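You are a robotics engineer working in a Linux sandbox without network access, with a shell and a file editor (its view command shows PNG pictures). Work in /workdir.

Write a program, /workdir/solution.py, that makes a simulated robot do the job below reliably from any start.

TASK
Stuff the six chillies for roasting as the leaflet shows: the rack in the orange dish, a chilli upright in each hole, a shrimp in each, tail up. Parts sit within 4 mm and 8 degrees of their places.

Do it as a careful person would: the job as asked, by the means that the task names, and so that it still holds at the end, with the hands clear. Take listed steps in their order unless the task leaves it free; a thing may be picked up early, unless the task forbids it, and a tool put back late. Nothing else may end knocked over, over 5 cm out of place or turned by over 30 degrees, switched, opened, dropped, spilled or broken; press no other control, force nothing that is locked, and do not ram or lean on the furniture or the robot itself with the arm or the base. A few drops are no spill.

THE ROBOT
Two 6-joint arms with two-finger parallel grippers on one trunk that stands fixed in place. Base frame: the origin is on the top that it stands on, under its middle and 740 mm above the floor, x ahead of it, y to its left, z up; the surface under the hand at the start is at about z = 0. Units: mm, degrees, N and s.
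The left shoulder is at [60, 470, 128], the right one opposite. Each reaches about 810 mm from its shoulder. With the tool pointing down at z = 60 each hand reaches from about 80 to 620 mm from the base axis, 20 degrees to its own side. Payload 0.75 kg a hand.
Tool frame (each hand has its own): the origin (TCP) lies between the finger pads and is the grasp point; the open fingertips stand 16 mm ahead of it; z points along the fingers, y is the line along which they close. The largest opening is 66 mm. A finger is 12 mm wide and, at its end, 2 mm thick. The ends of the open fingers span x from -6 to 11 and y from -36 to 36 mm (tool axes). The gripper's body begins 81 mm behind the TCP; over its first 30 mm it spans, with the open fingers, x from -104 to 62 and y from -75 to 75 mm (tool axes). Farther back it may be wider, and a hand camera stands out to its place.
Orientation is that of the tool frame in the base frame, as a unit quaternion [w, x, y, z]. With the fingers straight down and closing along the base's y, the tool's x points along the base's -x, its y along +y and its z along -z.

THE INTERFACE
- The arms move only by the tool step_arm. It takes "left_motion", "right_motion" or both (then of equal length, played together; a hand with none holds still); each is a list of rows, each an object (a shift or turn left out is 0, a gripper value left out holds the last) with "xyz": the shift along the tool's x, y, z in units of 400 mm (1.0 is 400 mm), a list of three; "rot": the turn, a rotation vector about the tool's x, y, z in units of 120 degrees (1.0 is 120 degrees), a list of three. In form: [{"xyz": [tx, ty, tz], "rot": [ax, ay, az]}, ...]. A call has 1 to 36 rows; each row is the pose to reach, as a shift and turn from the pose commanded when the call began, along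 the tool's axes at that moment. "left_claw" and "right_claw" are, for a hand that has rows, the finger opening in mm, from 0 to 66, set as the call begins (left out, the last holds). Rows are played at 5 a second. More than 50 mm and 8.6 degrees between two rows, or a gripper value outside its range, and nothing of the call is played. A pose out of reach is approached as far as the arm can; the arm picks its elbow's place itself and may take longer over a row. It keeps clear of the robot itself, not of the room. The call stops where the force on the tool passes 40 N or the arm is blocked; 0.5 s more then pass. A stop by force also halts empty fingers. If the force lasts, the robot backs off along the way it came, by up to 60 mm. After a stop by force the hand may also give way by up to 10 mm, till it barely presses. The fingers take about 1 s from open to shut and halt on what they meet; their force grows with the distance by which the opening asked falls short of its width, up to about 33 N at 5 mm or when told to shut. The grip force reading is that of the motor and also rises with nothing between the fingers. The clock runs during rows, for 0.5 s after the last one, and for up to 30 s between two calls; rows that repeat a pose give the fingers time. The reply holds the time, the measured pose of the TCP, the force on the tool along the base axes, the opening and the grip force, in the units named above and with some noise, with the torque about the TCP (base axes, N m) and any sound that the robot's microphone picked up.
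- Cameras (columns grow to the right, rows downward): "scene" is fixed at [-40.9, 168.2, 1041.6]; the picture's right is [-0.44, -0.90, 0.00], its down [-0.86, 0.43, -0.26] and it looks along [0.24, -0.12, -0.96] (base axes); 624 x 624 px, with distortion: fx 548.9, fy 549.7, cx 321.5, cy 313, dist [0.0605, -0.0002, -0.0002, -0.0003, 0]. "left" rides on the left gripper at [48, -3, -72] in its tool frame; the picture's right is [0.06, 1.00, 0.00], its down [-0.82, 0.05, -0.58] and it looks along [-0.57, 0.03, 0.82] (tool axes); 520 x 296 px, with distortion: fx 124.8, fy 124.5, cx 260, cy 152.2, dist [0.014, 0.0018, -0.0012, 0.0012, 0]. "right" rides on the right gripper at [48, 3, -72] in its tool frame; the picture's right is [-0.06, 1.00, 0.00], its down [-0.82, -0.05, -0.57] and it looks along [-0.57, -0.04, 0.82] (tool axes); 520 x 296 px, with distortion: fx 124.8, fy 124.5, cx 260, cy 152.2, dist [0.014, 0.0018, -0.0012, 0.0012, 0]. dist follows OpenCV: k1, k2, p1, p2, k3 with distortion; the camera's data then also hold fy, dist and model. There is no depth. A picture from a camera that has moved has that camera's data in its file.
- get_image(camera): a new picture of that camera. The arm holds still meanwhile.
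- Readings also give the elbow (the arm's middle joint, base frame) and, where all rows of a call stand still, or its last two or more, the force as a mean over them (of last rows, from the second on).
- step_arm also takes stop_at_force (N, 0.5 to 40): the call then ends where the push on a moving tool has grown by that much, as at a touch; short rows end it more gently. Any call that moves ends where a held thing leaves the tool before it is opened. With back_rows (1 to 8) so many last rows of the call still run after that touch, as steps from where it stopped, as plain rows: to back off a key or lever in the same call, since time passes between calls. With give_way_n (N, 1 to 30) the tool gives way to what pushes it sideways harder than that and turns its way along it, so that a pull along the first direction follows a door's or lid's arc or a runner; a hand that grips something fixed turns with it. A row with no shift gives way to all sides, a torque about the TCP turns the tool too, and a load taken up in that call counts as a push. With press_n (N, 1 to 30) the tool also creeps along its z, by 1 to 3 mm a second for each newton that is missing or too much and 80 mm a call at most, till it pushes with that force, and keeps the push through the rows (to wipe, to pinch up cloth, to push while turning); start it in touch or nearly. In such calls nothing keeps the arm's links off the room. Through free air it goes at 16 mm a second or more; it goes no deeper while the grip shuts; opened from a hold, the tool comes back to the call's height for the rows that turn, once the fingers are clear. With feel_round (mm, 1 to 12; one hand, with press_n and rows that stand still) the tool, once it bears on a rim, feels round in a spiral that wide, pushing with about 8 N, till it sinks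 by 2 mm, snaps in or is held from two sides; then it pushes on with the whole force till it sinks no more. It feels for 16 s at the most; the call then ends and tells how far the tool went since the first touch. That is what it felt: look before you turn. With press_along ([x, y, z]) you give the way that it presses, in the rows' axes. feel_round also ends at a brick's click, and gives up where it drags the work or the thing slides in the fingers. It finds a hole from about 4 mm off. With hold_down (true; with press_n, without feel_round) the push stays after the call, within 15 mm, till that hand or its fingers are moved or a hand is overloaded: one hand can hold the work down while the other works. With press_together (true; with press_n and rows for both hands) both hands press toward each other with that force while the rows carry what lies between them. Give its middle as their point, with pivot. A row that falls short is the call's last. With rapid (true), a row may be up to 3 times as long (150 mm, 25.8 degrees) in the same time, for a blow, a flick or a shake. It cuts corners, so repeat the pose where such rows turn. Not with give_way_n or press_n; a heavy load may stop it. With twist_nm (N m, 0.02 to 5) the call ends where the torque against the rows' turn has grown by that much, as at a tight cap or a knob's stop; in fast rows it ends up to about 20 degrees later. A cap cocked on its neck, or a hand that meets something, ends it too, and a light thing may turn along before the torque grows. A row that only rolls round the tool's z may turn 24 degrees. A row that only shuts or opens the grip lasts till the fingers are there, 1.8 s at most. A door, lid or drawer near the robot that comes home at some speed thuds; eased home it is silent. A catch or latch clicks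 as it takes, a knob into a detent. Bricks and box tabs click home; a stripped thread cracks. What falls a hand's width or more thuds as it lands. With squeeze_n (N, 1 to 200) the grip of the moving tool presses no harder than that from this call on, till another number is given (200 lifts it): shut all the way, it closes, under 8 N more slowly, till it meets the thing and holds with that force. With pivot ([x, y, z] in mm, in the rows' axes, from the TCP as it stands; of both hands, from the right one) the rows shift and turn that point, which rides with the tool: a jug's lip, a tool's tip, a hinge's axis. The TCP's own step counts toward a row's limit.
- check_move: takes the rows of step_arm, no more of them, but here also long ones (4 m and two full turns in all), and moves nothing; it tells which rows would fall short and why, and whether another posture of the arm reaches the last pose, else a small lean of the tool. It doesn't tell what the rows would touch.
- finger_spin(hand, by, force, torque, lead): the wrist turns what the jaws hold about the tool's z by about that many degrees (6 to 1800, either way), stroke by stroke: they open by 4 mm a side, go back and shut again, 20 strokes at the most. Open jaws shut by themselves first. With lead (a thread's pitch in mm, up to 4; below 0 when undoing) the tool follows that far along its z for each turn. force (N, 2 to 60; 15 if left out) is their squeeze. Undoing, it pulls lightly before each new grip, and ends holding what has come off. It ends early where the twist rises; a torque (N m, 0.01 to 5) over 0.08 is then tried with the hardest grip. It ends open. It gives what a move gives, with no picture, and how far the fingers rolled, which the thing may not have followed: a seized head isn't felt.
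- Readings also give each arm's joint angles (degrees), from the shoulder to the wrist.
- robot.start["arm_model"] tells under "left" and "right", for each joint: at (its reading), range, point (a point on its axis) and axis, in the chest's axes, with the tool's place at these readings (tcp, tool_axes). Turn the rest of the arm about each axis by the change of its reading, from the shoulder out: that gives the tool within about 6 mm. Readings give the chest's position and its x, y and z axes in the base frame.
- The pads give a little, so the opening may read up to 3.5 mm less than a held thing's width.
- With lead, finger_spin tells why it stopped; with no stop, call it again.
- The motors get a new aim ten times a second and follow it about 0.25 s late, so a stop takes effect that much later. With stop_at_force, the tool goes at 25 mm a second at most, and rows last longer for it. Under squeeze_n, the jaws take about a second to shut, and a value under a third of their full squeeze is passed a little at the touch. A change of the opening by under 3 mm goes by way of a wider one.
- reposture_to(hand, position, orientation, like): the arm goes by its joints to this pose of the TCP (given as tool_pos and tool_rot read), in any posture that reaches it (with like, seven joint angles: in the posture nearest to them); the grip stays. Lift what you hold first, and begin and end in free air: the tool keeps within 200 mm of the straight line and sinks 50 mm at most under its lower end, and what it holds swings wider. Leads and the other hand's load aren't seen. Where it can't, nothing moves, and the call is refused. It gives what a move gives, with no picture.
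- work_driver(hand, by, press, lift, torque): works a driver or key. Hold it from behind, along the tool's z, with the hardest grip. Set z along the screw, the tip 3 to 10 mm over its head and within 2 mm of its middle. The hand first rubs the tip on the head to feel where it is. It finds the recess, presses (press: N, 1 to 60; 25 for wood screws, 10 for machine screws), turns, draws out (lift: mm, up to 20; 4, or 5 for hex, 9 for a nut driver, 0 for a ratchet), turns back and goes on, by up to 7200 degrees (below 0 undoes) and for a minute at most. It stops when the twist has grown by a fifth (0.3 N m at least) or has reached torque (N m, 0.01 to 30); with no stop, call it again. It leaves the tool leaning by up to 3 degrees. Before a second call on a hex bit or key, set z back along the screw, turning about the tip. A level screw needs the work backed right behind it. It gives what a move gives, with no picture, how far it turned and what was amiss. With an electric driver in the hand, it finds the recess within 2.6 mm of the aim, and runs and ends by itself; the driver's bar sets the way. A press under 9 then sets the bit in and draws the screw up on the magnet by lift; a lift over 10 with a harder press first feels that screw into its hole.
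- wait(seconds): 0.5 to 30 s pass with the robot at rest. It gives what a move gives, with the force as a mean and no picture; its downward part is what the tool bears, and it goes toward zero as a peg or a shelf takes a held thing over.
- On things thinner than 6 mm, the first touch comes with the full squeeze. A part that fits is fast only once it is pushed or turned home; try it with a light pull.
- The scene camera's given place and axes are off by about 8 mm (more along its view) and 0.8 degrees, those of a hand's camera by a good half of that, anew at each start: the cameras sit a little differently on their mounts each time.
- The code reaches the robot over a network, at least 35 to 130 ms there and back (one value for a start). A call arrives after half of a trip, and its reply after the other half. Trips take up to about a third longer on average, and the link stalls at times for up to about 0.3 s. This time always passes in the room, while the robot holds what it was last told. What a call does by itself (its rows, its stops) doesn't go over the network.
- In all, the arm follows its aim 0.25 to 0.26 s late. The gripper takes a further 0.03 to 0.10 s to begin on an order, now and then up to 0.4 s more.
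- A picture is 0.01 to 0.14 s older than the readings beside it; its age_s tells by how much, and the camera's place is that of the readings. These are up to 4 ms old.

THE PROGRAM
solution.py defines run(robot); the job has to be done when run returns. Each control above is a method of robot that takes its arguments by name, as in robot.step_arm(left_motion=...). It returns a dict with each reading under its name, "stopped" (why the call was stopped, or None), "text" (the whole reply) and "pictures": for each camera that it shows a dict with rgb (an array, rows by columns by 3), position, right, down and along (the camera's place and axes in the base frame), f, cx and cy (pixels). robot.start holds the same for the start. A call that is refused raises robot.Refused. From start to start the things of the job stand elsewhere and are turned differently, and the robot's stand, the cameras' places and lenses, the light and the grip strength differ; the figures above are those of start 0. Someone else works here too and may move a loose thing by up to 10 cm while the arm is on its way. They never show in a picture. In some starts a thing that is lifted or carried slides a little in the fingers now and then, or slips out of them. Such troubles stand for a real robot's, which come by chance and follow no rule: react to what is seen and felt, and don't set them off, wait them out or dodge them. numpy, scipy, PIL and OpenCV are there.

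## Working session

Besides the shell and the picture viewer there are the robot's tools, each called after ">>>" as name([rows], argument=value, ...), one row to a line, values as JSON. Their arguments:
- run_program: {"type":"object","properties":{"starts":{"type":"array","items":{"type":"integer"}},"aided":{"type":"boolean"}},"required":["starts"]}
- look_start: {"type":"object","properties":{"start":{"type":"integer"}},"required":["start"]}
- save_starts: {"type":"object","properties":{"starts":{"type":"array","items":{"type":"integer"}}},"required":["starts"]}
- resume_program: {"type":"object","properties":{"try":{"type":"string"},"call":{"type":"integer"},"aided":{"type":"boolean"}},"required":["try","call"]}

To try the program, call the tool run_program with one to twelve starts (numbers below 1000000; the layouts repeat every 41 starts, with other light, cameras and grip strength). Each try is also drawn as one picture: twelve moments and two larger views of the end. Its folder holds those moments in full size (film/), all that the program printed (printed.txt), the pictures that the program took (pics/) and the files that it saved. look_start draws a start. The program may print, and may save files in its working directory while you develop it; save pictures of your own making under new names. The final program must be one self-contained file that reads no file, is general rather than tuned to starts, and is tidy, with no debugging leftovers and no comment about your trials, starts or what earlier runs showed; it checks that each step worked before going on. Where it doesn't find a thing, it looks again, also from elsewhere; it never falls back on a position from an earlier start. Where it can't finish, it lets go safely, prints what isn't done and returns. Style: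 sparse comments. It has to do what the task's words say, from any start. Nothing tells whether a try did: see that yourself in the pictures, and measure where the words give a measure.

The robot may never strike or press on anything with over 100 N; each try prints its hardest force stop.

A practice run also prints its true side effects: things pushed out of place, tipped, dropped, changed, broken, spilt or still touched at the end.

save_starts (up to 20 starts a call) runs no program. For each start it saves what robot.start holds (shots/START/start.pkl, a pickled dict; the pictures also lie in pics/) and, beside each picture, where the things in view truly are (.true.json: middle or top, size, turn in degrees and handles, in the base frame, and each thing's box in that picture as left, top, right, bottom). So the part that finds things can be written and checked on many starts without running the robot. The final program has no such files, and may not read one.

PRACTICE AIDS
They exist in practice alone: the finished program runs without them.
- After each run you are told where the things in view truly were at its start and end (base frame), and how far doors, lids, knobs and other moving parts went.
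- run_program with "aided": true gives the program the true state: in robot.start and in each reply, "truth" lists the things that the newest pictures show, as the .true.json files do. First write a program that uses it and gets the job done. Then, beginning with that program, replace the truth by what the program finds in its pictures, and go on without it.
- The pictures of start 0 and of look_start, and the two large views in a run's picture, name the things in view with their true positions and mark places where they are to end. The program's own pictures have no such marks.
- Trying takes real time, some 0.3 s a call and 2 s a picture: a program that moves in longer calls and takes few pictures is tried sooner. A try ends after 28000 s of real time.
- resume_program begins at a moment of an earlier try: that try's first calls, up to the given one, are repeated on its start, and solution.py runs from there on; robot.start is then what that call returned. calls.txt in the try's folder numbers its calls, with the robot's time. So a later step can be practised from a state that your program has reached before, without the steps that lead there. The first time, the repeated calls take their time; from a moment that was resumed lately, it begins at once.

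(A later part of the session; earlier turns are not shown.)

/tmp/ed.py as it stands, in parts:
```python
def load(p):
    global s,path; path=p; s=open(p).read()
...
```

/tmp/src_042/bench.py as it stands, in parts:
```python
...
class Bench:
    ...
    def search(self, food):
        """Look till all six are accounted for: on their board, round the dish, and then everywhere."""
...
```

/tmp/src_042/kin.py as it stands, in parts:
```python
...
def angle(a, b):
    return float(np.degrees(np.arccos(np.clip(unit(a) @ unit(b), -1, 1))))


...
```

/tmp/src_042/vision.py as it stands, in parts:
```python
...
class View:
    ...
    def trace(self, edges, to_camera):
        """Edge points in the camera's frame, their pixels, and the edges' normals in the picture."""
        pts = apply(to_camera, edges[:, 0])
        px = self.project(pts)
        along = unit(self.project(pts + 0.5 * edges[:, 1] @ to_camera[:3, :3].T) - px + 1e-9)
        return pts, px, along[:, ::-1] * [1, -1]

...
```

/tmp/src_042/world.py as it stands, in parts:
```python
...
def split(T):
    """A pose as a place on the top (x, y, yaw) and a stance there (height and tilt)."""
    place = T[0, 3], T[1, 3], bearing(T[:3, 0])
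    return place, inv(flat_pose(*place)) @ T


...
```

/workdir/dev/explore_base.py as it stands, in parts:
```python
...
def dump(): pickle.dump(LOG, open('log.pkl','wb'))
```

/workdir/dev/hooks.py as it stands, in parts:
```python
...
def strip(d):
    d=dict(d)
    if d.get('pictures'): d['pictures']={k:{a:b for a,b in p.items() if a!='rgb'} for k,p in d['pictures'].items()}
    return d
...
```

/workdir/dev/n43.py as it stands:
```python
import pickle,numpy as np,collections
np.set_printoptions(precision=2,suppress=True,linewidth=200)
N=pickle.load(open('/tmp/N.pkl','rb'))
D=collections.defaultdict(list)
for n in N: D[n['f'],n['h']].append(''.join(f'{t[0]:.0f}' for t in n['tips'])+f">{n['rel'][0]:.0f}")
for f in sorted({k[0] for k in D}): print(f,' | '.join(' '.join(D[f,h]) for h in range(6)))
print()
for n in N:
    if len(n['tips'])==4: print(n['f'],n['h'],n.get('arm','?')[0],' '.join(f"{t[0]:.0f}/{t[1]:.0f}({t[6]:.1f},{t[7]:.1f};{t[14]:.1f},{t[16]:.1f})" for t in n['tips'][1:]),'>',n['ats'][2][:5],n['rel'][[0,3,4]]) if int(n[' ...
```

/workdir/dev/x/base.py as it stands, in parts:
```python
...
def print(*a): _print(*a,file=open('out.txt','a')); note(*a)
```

```bash
cd /workdir; export OMP_NUM_THREADS=1; python dev/n42.py; python dev/n43.py | head -14; grep -h '#aud\|#est' runs/042_72*/trace.txt | cut -c1-260
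```

```text
221 calls 19.004524886877828 pushes [  0 148  23  50]
tilt after push [ 0  0  0  0  1 50 86 84] retreat [ 0  0  0  0  5 51 92 73] low [ 0  0  1  1  6 54 95 64] landed [  1   0   4   5  22  61 102  26] rel [  9   5   5  19  29  40 109   5]
lean 6.158371040723982 2.07272419337108 true head 1.2911221719457018 1.296671802483018 believed 0.7828054298642534 0.6592010131341752 err 0.5083167420814483 1.187289010221227 z 0.7751131221719456 0.5417965847433641
(0, 5.5) -9 -0.75 1 landed [0 0 0 0 0 1 0 0] rel [1 0 0 0 0 0 0 0] out 5.1 |sd| 0.0
(0, 5.5) -0.75 0 3 landed [0 0 0 0 0 3 0 0] rel [0 0 0 1 0 2 0 0] out -3.1 |sd| 2.3
(0, 5.5) 0 0.5 4 landed [0 0 0 0 0 4 0 0] rel [1 0 0 0 0 3 0 0] out -2.0 |sd| 0.8
(0, 5.5) 0.5 1 3 landed [0 0 0 0 2 1 0 0] rel [1 0 0 0 2 0 0 0] out 2.5 |sd| 1.7
(0, 5.5) 1 1.5 10 landed [0 0 0 0 2 8 0 0] rel [0 0 0 2 5 3 0 0] out -0.8 |sd| 1.8
(0, 5.5) 1.5 2 13 landed [0 0 0 0 4 9 0 0] rel [1 1 0 3 7 1 0 0] out 0.0 |sd| 1.5
(0, 5.5) 2 2.75 11 landed [0 0 0 1 4 6 0 0] rel [1 2 1 4 1 2 0 0] out 2.4 |sd| 2.0
(0, 5.5) 2.75 9 6 landed [0 0 1 2 3 0 0 0] rel [1 0 1 3 1 0 0 0] out 2.0 |sd| 0.8
(5.5, 9) -9 -0.75 7 landed [0 0 0 0 0 2 4 1] rel [0 0 0 0 1 2 4 0] out -3.9 |sd| 1.4
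(5.5, 9) -0.75 0 15 landed [0 0 0 0 0 4 9 2] rel [0 0 0 1 0 5 9 0] out -3.0 |sd| 2.0
(5.5, 9) 0 0.5 28 landed [ 0  0  0  0  0  3 22  3] rel [ 0  0  0  0  1  2 24  1] out -3.0 |sd| 1.3
(5.5, 9) 0.5 1 34 landed [ 0  0  0  0  0  1 26  7] rel [ 0  0  0  0  1  3 28  2] out -2.9 |sd| 1.2
(5.5, 9) 1 1.5 31 landed [ 0  0  0  0  0  6 21  4] rel [ 0  0  0  2  5  6 18  0] out -2.0 |sd| 1.5
(5.5, 9) 1.5 2 25 landed [ 0  0  0  1  2  3 11  8] rel [ 0  0  2  1  0  5 15  2] out -2.0 |sd| 1.7
(5.5, 9) 2 2.75 17 landed [0 0 1 0 1 6 8 1] rel [1 0 0 1 1 5 9 0] out -1.0 |sd| 1.8
(5.5, 9) 2.75 9 12 landed [0 0 2 1 4 4 1 0] rel [1 2 1 1 4 1 2 0] out 2.0 |sd| 1.8
believed -9 0 30 [ 1  1  1  2  0 10 15  0] [-3.38 -3.    0.08]
believed 0 0.5 55 [ 0  1  2  4  3  5 38  2] [-3.05 -2.6  -1.75]
believed 0.5 1 67 [ 4  1  1  5 10 13 31  2] [-2.9  -2.   -0.55]
believed 1 1.5 50 [ 2  2  0  5 10  8 22  1] [-2.25 -1.65 -0.07]
believed 1.5 2 11 [1 0 0 1 3 4 2 0] [-1.    0.    1.85]
believed 2 9 8 [1 0 1 2 3 0 1 0] [-0.1   0.7   3.03]
0 39 [ 0  0  0  0  0  9 17 13] [ 2  3  1  3  4  6 19  1] 0.66 7.4 1.8
1 41 [ 0  0  0  0  1  4 15 21] [ 2  1  0  0  6  6 25  1] 0.33 5.7 1.2
2 39 [ 0  0  0  0  0 14 14 11] [ 0  0  1  5 10  9 13  1] 0.18 6.0 1.3
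3 34 [ 0  0  0  0  0  8 14 12] [ 2  0  1  6  2  5 17  1] 0.58 5.7 1.4
4 33 [ 0  0  0  0  0  9 13 11] [ 2  0  1  4  4  6 16  0] 0.69 5.9 1.8
5 35 [ 0  0  0  0  0  6 13 16] [ 1  1  1  1  3  8 19  1] 0.68 6.2 1.8
71 0555>5 156>4 07>6 66>5 | 07>4 07>5 67>6 67>6 | 4666>5 566>5 047>4 06>5 57>7 | 2555>2 0555>4 0555>3 066>6 66>6 | 0556>5 05>3 07>6 | 0555>4 0555>5 0566>1 07>6
72 07>7 07>6 45>1 07>6 | 0666>6 667>7 67>6 67>6 67>6 | 37>6 67>6 67>6 67>6 67>6 | 57>3 067>6 67>6 67>6 | 56>5 157>6 07>5 07>3 07>4 17>6 | 2555>5 036>0 07>6 07>7 67>6
73 0555>1 0556>4 056>5 27>5 25>0 07>6 67>6 | 06>4 047>6 67>6 67>6 | 0555>4 046>4 057>6 | 45>5 066>0 07>7 | 4666>5 05>0 07>6 | 67>6 66>6 77>6 77>6 67>6
74 566>6 26>3 05>0 07>6 | 06>5 55>0 07>6 66>5 16>5 | 0455>4 0555>3 0455>4 | 5667>5 06>6 67>6 77>6 | 55>4 56>6 66>6 67>6 | 0566>6 67>6
75 2666>6 26>6 66>6 | 066>6 66>6 55>0 07>6 67>6 | 0555>4 1555>3 0555>5 06>5 56>6 | 0555>3 0555>3 06>6 | 06>6 07>6 | 6555>4 0656>3 06>6
76 06>6 67>6 16>4 26>6 67>6 | 16>6 67>6 67>6 66>6 56>6 | 0555>4 0555>5 0555>5 35>3 16>6 | 36>4 06>0 07>6 27>5 | 366>5 06>6 26>6 | 4555>5 2665>5 26>5 06>6
77 166>6 37>6 46>2 06>5 46>5 | 06>5 07>6 | 5555>3 0555>2 06>4 06>6 67>3 | 16>6 07>3 07>6 | 265>5 55>3 06>6 057>2 05>0 07>6 | 06>5 07>2 07>5 07>6
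78 0555>3 07>6 | 1566>1 07>6 67>6 67>6 66>6 | 0555>4 0556>5 366>6 | 06>6 66>6 | 36>6 | 57>6
79 0555>1 0555>3 0555>4 06>6 | 066>5 06>4 07>6 | 046>4 07>6 67>6 | 06>6 16>6 36>5 | 4555>3 0555>4 0555>4 | 46>5 16>6 57>6 67>6 67>6
80 067>6 | 0555>4 0444>4 0555>4 | 66>6 16>5 | 0555>5 0555>3 16>6 | 46>6 66>6 | 06>4 06>6

71 3 l 5/6(-3.5,-1.7;-9.3,24.3) 5/7(-3.5,-0.7;-10.4,24.1) 5/9(-3.8,-0.3;-11.1,24.2) > [ 5.   7.   0.  -1.9  0. ] [ 2.   2.5 -0. ]
71 0 l 5/5(-3.3,-0.7;-8.4,25.7) 5/7(-3.4,-0.3;-9.9,25.8) 5/8(-3.5,-0.7;-10.6,25.9) > [ 5.   6.   1.  -2.9 -0. ] [ 5.  -2.9 -0. ]
71 2 l 6/2(-3.6,-1.5;-7.6,26.2) 6/4(-3.6,-1.4;-8.9,26.5) 6/5(-3.6,-1.1;-10.1,26.5) > [ 5.   4.   2.  -3.1 -1. ] [ 5.  -3.9 -0. ]grep: runs/042_72*/trace.txt: No such file or directory
```

```bash
cd /workdir; for s in 72 76 78; do grep -h '#aud\|#est\|#wait' runs/042_start$s/trace.txt | sed 's/  */ /g' | cut -c1-230; echo; done
```

```text
 430 865s #aud R1,0,0 0/11/-7 4.4,-2,0 X | 0/13/-1 1.9,-5,1 X | 4/14/1 1.4,-7,1 X | 1/6/-2 5.0,-3,-2 X | 5/5/2 -2.1,4,1 X | 5/10/1 -2.6,2,3 X 2s
 430 865s #est -1/1/-8 4.6,-2,0 r15 h3.9*o | -0/-4/-2 2.7,-5,1 r14 h4.9*o | 2/-5/1 1.8,-7,1 r13 h4.6*o | -0/7/-3 4.6,-3,-2 r7 h0.7*o | 4/-5/2 -2.7,4,2 r3 h0.0*o | 5/-12/-1 -3.0,2,3 r8 h3.8o
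 557 1050s #aud R1,0,0 5/5/1 -1.5,-1,2 | 6/6/3 -3.6,-1,2 X | 6/6/-1 -4.6,0,2 X | 6/6/1 -3.6,0,2 X | 6/5/-4 -0.5,0,-1 | 0/12/0 4.9,-1,-3 X 3s
 557 1050s #est 5/-7/1 -1.1,-0,2 r2 h2.8 | 6/-6/4 -3.5,-1,2 r4 h-0.2o | 7/-6/1 -3.8,-0,2 r2 h-0.4o | 6/-6/2 -2.9,1,2 r2 h0.5o | 6/3/-4 -0.5,0,-1 r11 h-2.3 | -1/11/-1 5.3,-1,-3 r10 h-0.4*o
 642 1188s #aud R1,0,0 4/4/1 -0.5,-1,1 | 6/6/-2 -2.1,2,2 | 6/6/-2 -3.6,-0,2 X | 6/6/-1 -4.1,-3,2 X | 4/10/-5 1.3,2,-2 X | 6/6/1 -1.5,1,2 3s
 642 1188s #est 3/-4/4 -1.4,-2,2 r5 h0.8 | 6/-7/-1 -3.4,2,2 r1 h0.7o | 7/-7/-2 -3.7,0,2 r2 h0.4o | 6/-8/-1 -2.7,-3,3 r2 h1.7o | 2/7/-3 2.1,3,-2 r10 h-1.6*o | 5/-6/0 -1.1,1,2 r1 h2.6
 723 1320s #aud R1,0,0 0/7/1 6.6,-1,-2 X | 6/6/0 -2.4,0,2 | 7/6/0 -3.4,1,2 X | 6/6/0 -3.4,-1,2 X | 5/5/0 -2.0,-3,2 X | 3/3/1 1.3,2,1 3s
 723 1320s #est -1/7/5 6.1,-2,-2 r9 h2.1*o | 6/-10/2 -2.7,-1,3 r4 h2.9 | 7/-7/0 -3.9,0,2 r1 h0.3o | 6/-8/0 -1.6,-1,3 r2 h2.9 | 4/-6/1 -1.1,-3,2 r2 h2.1o | 2/-4/4 1.1,3,0 r5 h3.2*o
 782 1416s #aud R1,0,0 4/4/-4 1.3,4,1 X | 6/6/0 -2.4,0,2 | 6/6/0 -3.4,1,2 X | 6/6/0 -3.4,-1,2 X | 2/2/0 1.0,-2,1 | 7/6/-3 -3.0,-2,2 X 4s
 782 1416s #est 3/-2/-3 -0.3,4,1 r3 h0.8*o | 6/-7/0 -3.3,-0,2 r1 h0.5o | 6/-7/0 -3.1,1,2 r1 h1.0o | 6/-8/1 -1.8,-1,3 r2 h2.6 | 2/-3/0 1.5,-3,1 r1 h3.1o | 6/-7/-3 -2.4,-2,3 r3 h1.6o
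 828 1487s #aud R1,0,0 1/3/-1 6.1,2,-1 X | 6/6/-1 -2.4,0,2 | 6/6/0 -3.4,1,2 X | 6/6/0 -3.4,-1,2 X | 3/3/0 -0.3,-1,1 | 6/6/-3 -3.0,-2,2 X 4s
 828 1487s #est -1/5/4 6.0,0,-1 r7 h3.5*o | 6/-6/0 -3.5,-0,2 r0 h0.1o | 7/-7/0 -3.4,0,2 r1 h0.8o | 6/-8/1 -1.8,-1,3 r2 h2.6 | 2/-4/0 0.4,-0,2 r2 h2.9 | 6/-7/-3 -2.4,-2,3 r3 h1.6o
 874 1558s #aud R1,0,0 6/6/-4 -0.9,3,2 | 6/6/0 -3.4,0,2 | 7/6/0 -3.4,1,2 X | 6/6/0 -3.4,-1,2 X | 2/2/0 0.5,0,1 | 6/6/-3 -2.8,-3,2 X 3s
 874 1558s #est 5/-4/0 -2.0,2,2 r3 h0.5 | 6/-7/-1 -4.0,1,2 r2 h-0.2o | 7/-7/0 -3.6,1,2 r1 h0.5o | 6/-8/1 -2.0,-0,3 r2 h2.5 | 2/-3/0 1.4,0,2 r1 h3.1o | 6/-7/-3 -2.5,-2,2 r3 h1.4o
 938 1662s #aud R1,0,0 6/5/-4 -0.9,3,2 | 6/6/1 -2.6,-1,2 | 6/6/0 -3.6,-0,2 X | 6/6/0 -3.4,-1,2 X | 4/3/0 1.7,-0,0 | 6/6/-3 -2.8,-3,2 X 5s
 938 1662s #est 5/-6/-1 -1.4,2,1 r3 h2.0 | 6/-8/2 -2.4,-1,3 r2 h1.9 | 7/-7/1 -3.4,0,2 r1 h0.7o | 6/-8/1 -2.2,-1,3 r2 h2.2 | 3/1/0 2.7,0,0 r4 h2.1 | 6/-7/-3 -2.4,-3,2 r4 h1.5o
 967 1714s #aud R1,0,0 5/5/-4 -0.9,3,2 | 6/6/1 -2.6,-1,2 | 6/6/0 -3.6,-0,2 X | 6/6/1 -3.4,-1,2 X | 3/4/0 2.6,-0,-1 | 6/6/0 -2.5,1,2 5s
 967 1714s #est 5/-4/-1 -1.6,2,2 r3 h0.4 | 6/-7/2 -2.5,-1,3 r2 h1.8 | 6/-7/0 -3.3,0,2 r1 h0.9o | 6/-7/1 -2.1,-1,3 r2 h2.2 | 2/2/0 3.6,0,0 r4 h2.5o | 6/-7/0 -2.3,1,2 r1 h1.7
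 992 1752s #aud R1,0,0 5/5/-4 -0.9,3,2 | 6/6/1 -2.6,-1,2 | 6/6/0 -3.6,-0,2 X | 6/6/1 -3.4,-1,2 X | 6/6/-1 -3.4,-0,2 | 6/6/0 -2.5,1,2 4s
 992 1752s #est 4/-4/-1 -1.6,2,2 r3 h0.5 | 6/-10/4 -2.6,-1,3 r6 h3.4*o | 6/-7/1 -3.3,0,2 r1 h0.8o | 6/-8/0 -2.2,-1,3 r2 h2.3 | 6/-7/-1 -2.5,-1,3 r2 h1.8 | 6/-7/1 -2.4,1,2 r1 h1.5
 992 1752s #wait R1,0,0 5/5/-4 -0.9,3,2 | 6/6/1 -2.6,-1,2 | 6/6/0 -3.6,-0,2 X | 6/6/1 -3.4,-1,2 X | 6/6/-1 -3.4,-0,2 | 6/6/0 -2.5,1,2 

 451 846s #aud R-1,0,0 1/10/8 2.0,-8,-1 X | 3/18/6 -1.0,-8,1 X | 1/13/4 2.0,-7,1 X | 3/3/0 1.0,3,1 | 4/4/0 -2.0,2,1 | 5/5/0 -2.0,-2,1 2s
 451 846s #est 0/2/8 1.7,-8,-1 r12 h1.0*o | 2/-7/6 -0.9,-8,1 r17 h4.0*o | 1/-3/5 0.9,-7,1 r12 h3.2*o | 1/-3/-1 1.8,3,1 r2 h3.2o | 3/-4/-2 -1.6,1,2 r2 h0.7 | 4/-6/0 -1.5,-3,2 r2 h1.8o
 557 998s #aud R-1,0,0 6/6/1 -4.0,-2,2 X | 6/6/0 -3.0,2,2 X | 2/2/0 0.0,3,1 | 0/7/1 5.0,-0,-2 X | 0/7/1 5.0,1,-2 X | 5/5/2 -2.0,-0,2 4s
 557 998s #est 6/-6/0 -3.8,-2,2 r1 h-0.4o | 6/-6/0 -3.2,2,2 r1 h0.3o | 2/-2/2 0.6,2,1 r2 h1.7o | -2/6/0 6.5,0,-1 r5 h3.3o | -1/7/0 5.7,1,-2 r6 h2.1*o | 5/-6/1 -1.4,1,2 r2 h1.8
 658 1149s #aud R-1,0,0 5/5/0 0.0,0,2 | 6/6/0 -3.0,0,2 | 3/3/-1 -1.0,0,1 | 6/6/0 -3.0,2,2 X | 6/5/0 -3.0,-2,2 X | 2/2/2 1.0,-0,1 2s
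 658 1149s #est 4/-5/1 -0.8,-1,2 r1 h2.1 | 7/-6/1 -3.2,-0,2 r1 h0.5o | 2/-3/0 -0.4,-0,1 r2 h1.3 | 5/-7/-1 -1.7,2,3 r2 h2.5 | 5/-5/0 -2.4,-1,2 r1 h0.3 | 2/-3/2 0.8,0,1 r2 h2.5o
 702 1219s #aud R-1,0,0 3/2/0 2.0,-1,1 | 6/6/-1 -4.0,1,2 X | 1/1/-1 1.0,1,0 | 6/6/0 -3.0,2,2 X | 6/6/0 -3.0,-1,2 | 5/5/1 -1.0,1,2 2s
 702 1219s #est 2/-3/0 1.4,-1,1 r1 h3.0o | 6/-6/0 -4.5,1,2 r1 h-1.3o | 1/-1/1 1.3,0,1 r2 h1.7o | 5/-7/0 -1.9,2,3 r2 h2.4 | 5/-5/-1 -2.7,-1,2 r2 h0.0 | 4/-6/1 -0.8,1,2 r2 h2.5
 767 1312s #aud R-1,1,0 3/4/0 3.0,-3,0 X | 6/6/-1 -3.0,-1,2 | 5/13/-3 2.0,-4,-1 X | 5/5/0 -1.0,-0,2 | 5/5/0 -2.0,-2,1 | 1/4/2 5.0,-0,-1 X 2s
 767 1312s #est 2/0/0 2.6,-4,0 r3 h2.6*o | 6/-6/0 -3.7,-2,2 r0 h-0.3o | 2/5/-2 1.5,-4,-1 r10 h-1.2*o | 3/-6/-1 -0.4,-0,2 r3 h2.9 | 4/-5/1 -1.7,-2,2 r2 h1.1 | -1/3/2 5.2,-0,0 r3 h3.6o
 849 1434s #aud R-1,1,0 6/6/1 -3.0,-2,2 X | 6/6/0 -3.0,0,2 | 3/3/0 0.0,0,1 | 4/4/0 0.0,-0,1 | 4/4/0 -1.0,-3,1 | 6/6/0 -1.0,-1,2 2s
 849 1434s #est 6/-6/1 -3.6,-2,2 r1 h-0.4o | 6/-6/0 -3.3,-0,2 r1 h0.0o | 2/-2/1 0.6,-1,1 r2 h1.8o | 2/-4/-1 0.7,-0,2 r3 h3.2o | 2/-4/0 -0.6,-3,1 r2 h1.5 | 5/-6/-1 -1.0,-1,2 r1 h2.7
 909 1527s #aud R-1,1,0 6/6/0 -2.0,0,2 | 4/4/0 -1.0,0,1 | 6/6/-1 -2.0,3,2 X | 5/5/1 -3.0,2,1 | 3/3/1 0.0,-2,1 | 6/6/0 -2.0,-1,2 2s
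 909 1527s #est 6/-6/0 -2.7,-1,2 r1 h0.7 | 4/-4/0 -1.6,-0,2 r1 h0.6 | 5/-6/0 -1.2,2,2 r1 h2.3 | 3/-6/0 -2.0,2,2 r3 h1.3 | 2/-3/1 0.0,-2,1 r1 h1.6o | 6/-6/0 -1.2,-1,2 r1 h2.4
 936 1572s #aud R-1,1,0 6/6/0 -2.0,0,2 | 3/3/0 0.0,0,1 | 6/5/-1 -2.0,3,2 X | 4/4/1 -3.0,2,1 | 6/6/0 -4.0,1,2 X | 6/6/0 -1.0,-1,2 3s
 936 1572s #est 6/-6/0 -2.8,-1,2 r0 h0.7 | 3/-3/1 -0.8,-1,1 r1 h0.8 | 5/-6/0 -1.3,2,2 r1 h1.9 | 2/-6/1 -1.3,2,2 r4 h1.9 | 6/-5/-1 -3.2,0,2 r2 h-0.4o | 5/-6/0 -1.0,-1,2 r1 h2.6
 936 1572s #wait R-1,1,0 6/6/0 -2.0,0,2 | 3/3/0 0.0,0,1 | 6/5/-1 -2.0,3,2 X | 4/4/1 -3.0,2,1 | 6/6/0 -4.0,1,2 X | 6/6/0 -1.0,-1,2 

 475 921s #aud R0,1,0 2/13/2 3.9,-6,-1 X | 4/19/0 -3.1,-7,3 X | 1/9/0 3.9,-4,-1 X | 2/12/0 3.9,4,-2 X | 6/6/3 -3.0,-0,2 | 6/6/-1 -3.0,-1,2 3s
 475 921s #est -1/2/2 4.2,-6,-1 r10 h3.5*o | 4/-10/-3 -5.0,-5,4 r18 h0.3*o | -0/3/0 3.8,-4,-1 r7 h2.3*o | -2/4/0 4.8,4,-1 r9 h2.8*o | 6/-7/2 -2.5,-0,2 r2 h1.6 | 6/-7/0 -2.5,0,2 r2 h1.5
 567 1056s #aud R0,1,0 1/3/-1 5.0,0,-1 X | 1/4/9 3.9,-5,-1 X | 2/5/-1 4.0,-2,-1 X | 6/6/3 -4.0,-0,2 X | 6/6/3 -3.0,-0,2 | 6/6/-1 -3.0,-1,2 4s
 567 1056s #est -0/2/-1 4.5,1,0 r3 h3.2o | -0/4/12 4.3,-6,-1 r13 h2.5*o | 1/4/-1 4.1,-2,-1 r5 h1.8o | 6/-6/3 -3.1,-0,2 r3 h0.5o | 6/-7/2 -2.7,-0,2 r2 h1.1 | 6/-6/0 -2.7,0,2 r3 h1.0
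 649 1171s #aud R0,1,0 6/6/1 -2.0,-1,2 | 6/6/-3 -1.9,4,2 X | 4/4/-1 -1.0,-3,1 | 6/6/-1 -3.0,1,2 | 6/6/3 -3.0,-0,2 | 7/6/-1 -4.0,-1,2 X 3s
 649 1171s #est 6/-6/-1 -2.6,0,2 r3 h1.0 | 5/-5/-3 -2.6,5,2 r4 h0.2*o | 3/-4/-1 -0.8,-2,2 r2 h1.3 | 6/-6/-1 -2.7,1,2 r2 h0.9 | 6/-7/2 -2.8,-0,2 r2 h1.0 | 6/-6/-2 -2.9,-1,2 r2 h0.7o
 674 1209s #aud R0,1,0 6/6/1 -2.0,-1,2 | 6/6/1 -4.0,-2,2 X | 4/4/-1 -0.0,-3,1 | 6/6/-1 -3.0,1,2 | 6/6/3 -3.0,-0,2 | 7/6/-1 -4.0,-1,2 X 3s
 674 1209s #est 6/-6/0 -2.6,0,2 r3 h0.9 | 7/-6/0 -4.6,-1,2 r1 h-0.9o | 2/-3/-1 -0.4,-2,1 r2 h1.3o | 6/-6/0 -2.5,1,2 r1 h1.1 | 6/-6/3 -3.1,0,3 r3 h0.8o | 6/-6/-2 -3.1,-1,2 r2 h0.6o
 718 1271s #aud R0,1,0 6/6/1 -2.0,-1,2 | 6/6/0 -3.0,-1,2 | 6/6/0 -2.0,0,2 | 6/6/-1 -3.0,1,2 | 6/6/3 -3.0,-0,2 | 7/6/-1 -4.0,-1,2 X 3s
 718 1271s #est 6/-6/-1 -2.7,0,2 r2 h0.8 | 7/-6/0 -3.7,-0,2 r2 h-0.1o | 5/-6/0 -2.5,1,2 r0 h0.9 | 6/-6/-1 -2.6,1,2 r1 h0.7 | 6/-7/2 -3.1,-0,2 r2 h0.8o | 6/-6/-1 -3.1,-0,2 r2 h0.5o
 744 1310s #aud R0,1,0 6/6/1 -2.0,-1,2 | 6/6/0 -3.0,-2,2 X | 6/6/0 -3.0,0,2 | 6/6/-1 -3.0,1,2 | 6/6/3 -4.0,-0,2 X | 7/6/-1 -4.0,-1,2 X 3s
 744 1310s #est 6/-6/0 -2.9,-0,2 r2 h0.7 | 6/-6/-1 -2.8,-0,2 r2 h0.8 | 5/-6/0 -2.5,1,2 r1 h0.9 | 6/-7/-1 -2.8,1,2 r1 h1.0o | 6/-6/2 -3.1,-0,2 r2 h0.6o | 6/-7/-1 -3.1,-0,2 r2 h0.9o
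 744 1310s #wait R0,1,0 6/6/1 -2.0,-1,2 | 6/6/0 -3.0,-2,2 X | 6/6/0 -3.0,0,2 | 6/6/-1 -3.0,1,2 | 6/6/3 -4.0,-0,2 X | 7/6/-1 -4.0,-1,2 X 
```

```bash
cd /workdir; export OMP_NUM_THREADS=1; cat > dev/s5.py <<'EOF'
import pickle,numpy as np,re,glob
np.set_printoptions(precision=2,suppress=True,linewidth=200)
N=pickle.load(open('/tmp/N.pkl','rb'))
HOLES=[(-57,29),(0,29),(57,29),(-57,-29),(0,-29),(57,-29)]
logs={}
R=[]
for n in N:
    f=n['f']
    if f not in logs: logs[f]=pickle.load(open(f'runs/042_start{f}/log.pkl','rb'))
    L=logs[f]
    ks=[k for k in range(n['k'],n['k']+n['calls']) if L[k][0]=='get_image']
    k=ks[-1]; T=L[k][2]['truth']
    rack=next(t for t in T if t['name']=='chilli rack')
    a=np.radians(rack['yaw']); X=np.array([np.cos(a),np.sin(a)]); X*=np.sign(-X[1]); Y=np.array([-X[1],X[0]])
    h=n['h']; H=np.array(rack['centre'][:2])+HOLES[h][0]*X+HOLES[h][1]*Y; s=1 if h<3 else -1
    c=[t for t in T if t['name'][0]=='h' and np.linalg.norm(np.array(t['centre'][:2])-H)<12]
    if not c: continue
    c=c[0]
    if not R: print(c, rack)
    yaw=(c['yaw']-np.degrees(np.arctan2(*(s*Y)[::-1])))%360
    d=np.array(c['centre'][:2])-H
    R.append((int(f),h,c['tilt'],yaw,c['centre'][2],d@Y*s,d@X,n['tips'][-1][6],n['tips'][-1][7],n['rel'][0],n.get('arm')=='left'))
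R=np.array(R); pickle.dump(R,open('/tmp/S5.pkl','wb'))
for t in (5,6,7):
    S=R[:,2]==t; print(t,S.sum(),R[S,4:].mean(0),R[S,4:].std(0))
for m in (360/4,360/6,360/8,360/10,360/12,360/14,360/16,360/18,360/20,360/24,360,180,120):
    z=np.exp(2j*np.pi*R[:,3]/m); y=R[:,2]-R[:,2].mean()
    print(round(m,1),abs((z*y).mean()/y.std()).round(3),(np.angle((z*y).mean())/2/np.pi*m).round(1))
for f in (71,75,76,79,80):
  for h in range(6):
    S=(R[:,0]==f)&(R[:,1]==h); print(f,h,' '.join(f'{r[2]:.0f}@{r[3]:.0f}' for r in R[S]))
EOF
python dev/s5.py; grep -n "HOLES *=" -r src; grep -n "WAIST\b.*=" src/*.py | head -3; sed -n '/^class Pod/,/^class Curl/p' src/shapes.py
```

```text
{'name': 'hollow chilli', 'centre': [239.0, 80.0, 40.0], 'size': [34.0, 33.0, 72.0], 'yaw': -52.0, 'tilt': 5, 'foot_top_z': [3.0, 78.0]} {'name': 'chilli rack', 'centre': [211.0, 23.0, 39.0], 'size': [186.0, 116.0, 70.0], 'yaw': -143.0, 'tilt': 0, 'foot_top_z': [4.0, 74.0]}
5 50 [40.02 -0.52  0.09 -3.52  0.55  3.22  0.96] [0.14 0.48 0.53 0.47 0.7  1.58 0.2 ]
6 86 [40.   -0.66  0.13 -4.31  0.19  5.06  0.97] [0.   0.41 0.62 0.34 0.67 1.44 0.18]
7 84 [40.   -0.71  0.02 -4.74  0.05  5.68  0.8 ] [0.   0.43 0.46 0.25 0.32 0.99 0.4 ]
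90.0 0.044 -17.1
60.0 0.164 -10.7
45.0 0.16 -14.9
36.0 0.419 -17.7
30.0 0.177 10.7
25.7 0.291 6.5
22.5 0.228 3.9
20.0 0.125 1.8
18.0 0.36 -0.3
15.0 0.173 -3.1
360 0.114 162.5
180 0.079 60.4
120 0.189 19.0
71 0 5@278 6@274 7@270 6@270
71 1 7@234 7@234 7@234 7@234
71 2 6@276 6@274 7@270 6@270 7@270
71 3 5@181 5@183 5@188 6@194 6@197
71 4 6@117 5@122 7@126
71 5 5@102 5@101 6@97 7@90
75 0 6@166 6@162 6@163
75 1 6@337 6@340 5@341 7@342 7@342
75 2 5@324 5@326 5@331 6@337 6@338
75 3 5@218 5@226 6@233
75 4 6@168 7@162
75 5 5@151 6@155 6@158
76 0 6@164 7@162 6@162 6@162 7@162
76 1 6@342 7@342 7@342 6@342 6@341
76 2 5@325 5@330 5@334 5@343 6@342
76 3 6@169 6@165 7@162 7@162
76 4 6@156 6@159 6@161
76 5 5@153 5@155 6@158 6@160
79 0 5@252 5@256 5@262 6@267
79 1 6@267 6@270 7@270
79 2 6@235 7@234 7@235
79 3 6@165 6@162 6@163
79 4 5@177 5@175 5@173
79 5 6@166 6@164 7@162 7@162 7@162
80 0 7@162
80 1 5@324 4@325 5@328
80 2 6@307 6@306
80 3 5@149 5@156 6@159
80 4 6@127 6@127
80 5 6@123 6@126
src/world.py:6:HOLES = np.array([[x, y, DECK] for y in (29.0, -29.0) for x in (-57.0, 0.0, 57.0)])
src/shapes.py:5:LENGTH, WAIST, MOUTH, BORE = 72.0, 28.0, 16.0, 13.7
class Pod(Shape):
    def __init__(self):
        z = np.linspace(1, LENGTH, 22)
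        radii = np.interp(z, (0, 3.5, 10, 20, 30, 45, 60, LENGTH), (1.1, 3.1, 6.4, 9.3, 12.2, 14.9, 16.9, MOUTH))
        super().__init__(0 * z, z, radii, radii)
        self.balls = np.vstack([self.balls[:-1], np.c_[self.ring(-1, 8, MOUTH - 3)[:, 0] - [0, 0, 4], np.full(8, 4.5)]])

    def outline(self, eye):
        """Edges as points and directions, and which of them border the mouth's bright rim."""
        edges = self.edges(np.vstack([self.flanks(eye)[0], self.end(0, 8, eye), self.end(-1, 28, eye)]), eye)
        is_open = unit(eye - self.centres[-1])[2] > 0.25
        if is_open:
            edges = np.vstack([edges[edges[:, 0, 2] < LENGTH - 1], circle(self.centres[-1], BORE, 30) * [[1], [-1]]])
        return edges, (edges[:, 0, 2] > LENGTH - 1) & is_open


def find_mouth(view, seat):
    """Where a seated chilli's mouth lies in its seat's frame, by the bright ring of the cut; None if there is no such ring."""
    x, y = stencil_grid(8, 0.25)
    mouths, ways = np.c_[x.ravel(), y.ravel()], circle([0, 0, 0], 1, 40)[:, 0, :2]

    def ring(radius):
        z = LENGTH - mouths @ ways.T * radius / (LENGTH - WAIST)
        return sample(view.lemon, view.pixels(apply(seat, np.dstack([mouths[:, None] + radius * ways, z]))))

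    inner, middle, outer = (ring((BORE + MOUTH) / 2 + mm) for mm in (-2.45, 0, 2.45))
    score = np.sqrt(np.maximum(middle - inner, 0) * np.maximum(middle - outer, 0)).mean(axis=1)
    return np.average(mouths, 0, np.maximum(score - 0.9 * score.max(), 0)) if score.max() > 2 else None


def walled_in(eye, pts):
    """Which points in a chilli's frame don't show through its mouth."""
    depth = LENGTH - pts[:, 2:]
    passing = pts + (eye - pts) * depth / (eye[2] - pts[:, 2:])
    return (depth[:, 0] > 0) & (np.hypot(passing[:, 0], passing[:, 1]) > BORE - 2.5)


class Curl(Shape):
```

```bash
cd /workdir; export OMP_NUM_THREADS=1; grep -n "best_stop\|#rel\|deliver\|straighten" runs/042_start76/trace.txt | sed 's/  */ /g' | cut -c1-150 | head -30; cat > dev/s6.py <<'EOF'
import pickle,numpy as np,re,glob,sys
np.set_printoptions(precision=2,suppress=True,linewidth=200)
HOLES=[(-57,29),(0,29),(57,29),(-57,-29),(0,-29),(57,-29)]
def chilli(T,h):
    rack=next((t for t in T or [] if t['name']=='chilli rack'),None)
    if rack is None: return None
    a=np.radians(rack['yaw']); X=np.array([np.cos(a),np.sin(a)]); X*=np.sign(-X[1]); Y=np.array([-X[1],X[0]])
    H=np.array(rack['centre'][:2])+HOLES[h][0]*X+HOLES[h][1]*Y; s=1 if h<3 else -1
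    c=[t for t in T if t['name'][0]=='h' and np.linalg.norm(np.array(t['centre'][:2])-H)<8 and t['tilt']<20]
    if not c: return None
    c=c[0]; return (c['yaw']-np.degrees(np.arctan2(*(s*Y)[::-1])))%360,c['tilt'],c['centre'][2]
if __name__=='__main__':
  for d in sorted(glob.glob('runs/042*')):
    L=pickle.load(open(d+'/log.pkl','rb')); kind=None; seen=set()
    for l in open(d+'/trace.txt'):
        l=re.sub(r' +',' ',l.strip()); w=l.split(' ')
        if len(w)<3: continue
        if w[2]=='plan_fetch': kind=l.split('Plan')[1]
        if w[2]=='best_stop': m=re.search(r'spin=(\d+)',l); spin=int(m[1])
        if w[2]=='#rel' and kind and 'chilli' in kind:
            k=int(w[0]); h=int(w[3]); o=[]
            for j in (k,k+10,k+60,k+150):
                c=chilli(L[j][2].get('truth'),h) if j<len(L) else None
                o.append(f'{c[0]:4.0f}/{c[1]}' if c else '   ?  ')
            c=chilli(L[k][2].get('truth'),h)
            print(d[-2:],h,'wall' if 'wall' in kind else '    ','L' if 'left' in kind else 'R',spin,*o,f'{(c[0]-spin+18)%36-18:.0f}' if c else '')
            kind=None
EOF
python dev/s6.py
```

```text
112: 87 161s deliver left 2
114: 87 161s best_stop Stop(score=0.0, hole=2, spin=340, drop=3)
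125: 95 176s #rel 2 R-1,0,0 C t4 z40
151: 108 201s deliver left 1
153: 108 201s best_stop Stop(score=0.0, hole=1, spin=350, drop=3)
164: 117 216s #rel 1 R-1,0,0 C t6 z40
190: 130 240s deliver left 0
192: 130 240s best_stop Stop(score=0.0, hole=0, spin=190, drop=3)
203: 138 254s #rel 0 R-1,0,0 C t6 z40
229: 151 278s deliver left 5
231: 151 278s best_stop Stop(score=0.0, hole=5, spin=160, drop=3)
242: 162 300s #rel 5 R-1,0,0 C t3 z40
268: 175 323s deliver left 4
270: 175 323s best_stop Stop(score=0.0, hole=4, spin=170, drop=3)
281: 183 340s #rel 4 R-1,0,0 C t2 z40
307: 196 364s deliver left 3
309: 196 364s best_stop Stop(score=0.0, hole=3, spin=190, drop=3)
320: 205 382s #rel 3 R-1,0,0 C t2 z40
357: 227 426s deliver right 0
359: 227 426s best_stop Stop(score=-10.104765878915721, hole=0, spin=0, drop=18)
375: 240 445s #rel 0 R-1,0,0 4/8/6 0.0,-7,0 X
402: 253 469s deliver right 1
404: 253 469s best_stop Stop(score=np.float64(-7.377215139927337), hole=1, spin=0, drop=15)
415: 261 484s #rel 1 R-1,0,0 4/18/5 -2.0,-8,2 X
442: 274 509s deliver right 2
444: 274 509s best_stop Stop(score=np.float64(-5.457039639187588), hole=2, spin=0, drop=12)
455: 281 524s #rel 2 R-1,0,0 1/16/2 -2.0,-6,3 X
482: 295 552s deliver right 3
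484: 295 552s best_stop Stop(score=-34.000020691014534, hole=3, spin=130, drop=18)
495: 305 570s #rel 3 R-1,0,0 4/16/135 -38.0,9,0 X
71 2      L 300  282/1  282/1  281/3  281/1 -18
71 1      L 250  232/5  232/5  231/6  230/3 -18
71 0      L 300  280/2  280/2  280/0  281/3 16
71 5      L 120  102/5  102/5  101/5  101/1 -18
71 4      L 130  110/4  110/4  110/0  110/0 16
71 3      L 200  181/3  181/3  181/0  181/2 17
72 2      L 250  232/5  232/5  232/5  232/5 -18
72 1      L 170  154/1  154/1  154/1  154/2 -16
72 0      L 170  153/1  153/1  153/1  154/0 -17
72 5      R 130  114/2  114/2  114/2  114/2 -16
72 4      R 140  122/5  122/5  122/5  121/4 -18
72 3      L 280  263/5  263/5  263/5  269/2 -17
73 2      L 340  322/0  322/0  322/1  321/0 -18
73 1      L 350  333/5  333/5  333/5  332/0 -17
73 0      L 190  171/0  171/0  171/0  172/1 17
73 5      L 180  162/1  162/1  162/1  161/6 -18
73 4      L 190  172/4  172/4  171/5  171/5 -18
73 3      L 190  172/4  172/4  171/5  171/4 -18
74 2      L 340  323/0  323/0  323/1  322/0 -17
74 1      L 350  331/1  331/1  331/1  331/0 17
74 0      L 190  171/1  171/1  171/2  173/4 17
74 5      L 170  152/0  152/0  152/0  152/0 -18
74 4      L 180  162/5  162/5  163/5  164/5 -18
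74 3      L 190  171/0  171/0  170/5  170/4 17
75 2      L 340  323/4  323/4  323/4  322/0 -17
75 1      L 350  332/0  332/0  332/0  331/0 -18
75 0      L 190  171/2  171/2  171/2  165/6 17
75 5      L 170  151/4  151/4  151/5  151/6 17
75 4      L 190  172/0  172/0  171/2  171/2 -18
75 3      L 240  216/2  216/2  215/5  215/5 12
76 2      L 340  321/4  321/4  321/4  321/2 17
76 1      L 350  342/6  342/6  342/5  342/4 -8
76 0      L 190  172/6  172/6  172/5  171/4 -18
76 5      L 160  147/3  147/3  147/3  147/2 -13
76 4      L 170  152/2  152/2  152/2  152/2 -18
76 3      L 190  171/2  171/2  171/2  169/4 17
77 2      L 340  320/0  320/0  320/0  321/4 16
77 1      L 350  333/1  333/1  333/1  333/1 -17
77 0      L 190  171/1  171/1  171/0  171/2 17
77 5      L 190  170/1  170/1  170/2  171/0 16
77 4      L 190  171/4  171/4  172/0  172/0 17
77 3 wall L 260  242/4  242/4  242/1  242/1 -18
78 2      L 340  323/3  323/3  323/3  323/3 -17
78 1      L 350  333/2  333/2  333/2  333/1 -17
78 0      L 190  172/5  172/5  172/5  173/2 -18
78 5      L 190  171/5  171/5  171/5  171/3 17
78 4      L 190  172/0  172/0  172/0  172/0 -18
78 3 wall L 260  236/3  236/3  236/3  236/2 12
79 2      L 250  232/0  232/0  232/0  232/0 -18
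79 1      L 280  263/5  263/5  263/5  263/1 -17
79 0      L 290  252/2  252/2  252/0  252/2 -2
79 5      L 190  172/3  172/3  171/5  171/5 -18
79 4      L 190  178/1  178/1  178/1  178/1 -12
79 3      L 190  172/1  172/1  172/1  172/1 -18
80 2      L 330  310/5  310/5  310/5  310/6 16
80 1      L 340  322/0  322/0  322/0  322/3 -18
80 0      L 190  171/3  171/3  171/3  171/1 17
80 5      L 140  121/3  121/3  121/3  121/2 17
80 4      L 150  131/4  131/4  131/2  131/2 17
80 3      L 170  145/3  145/3  145/0  149/5 11
```

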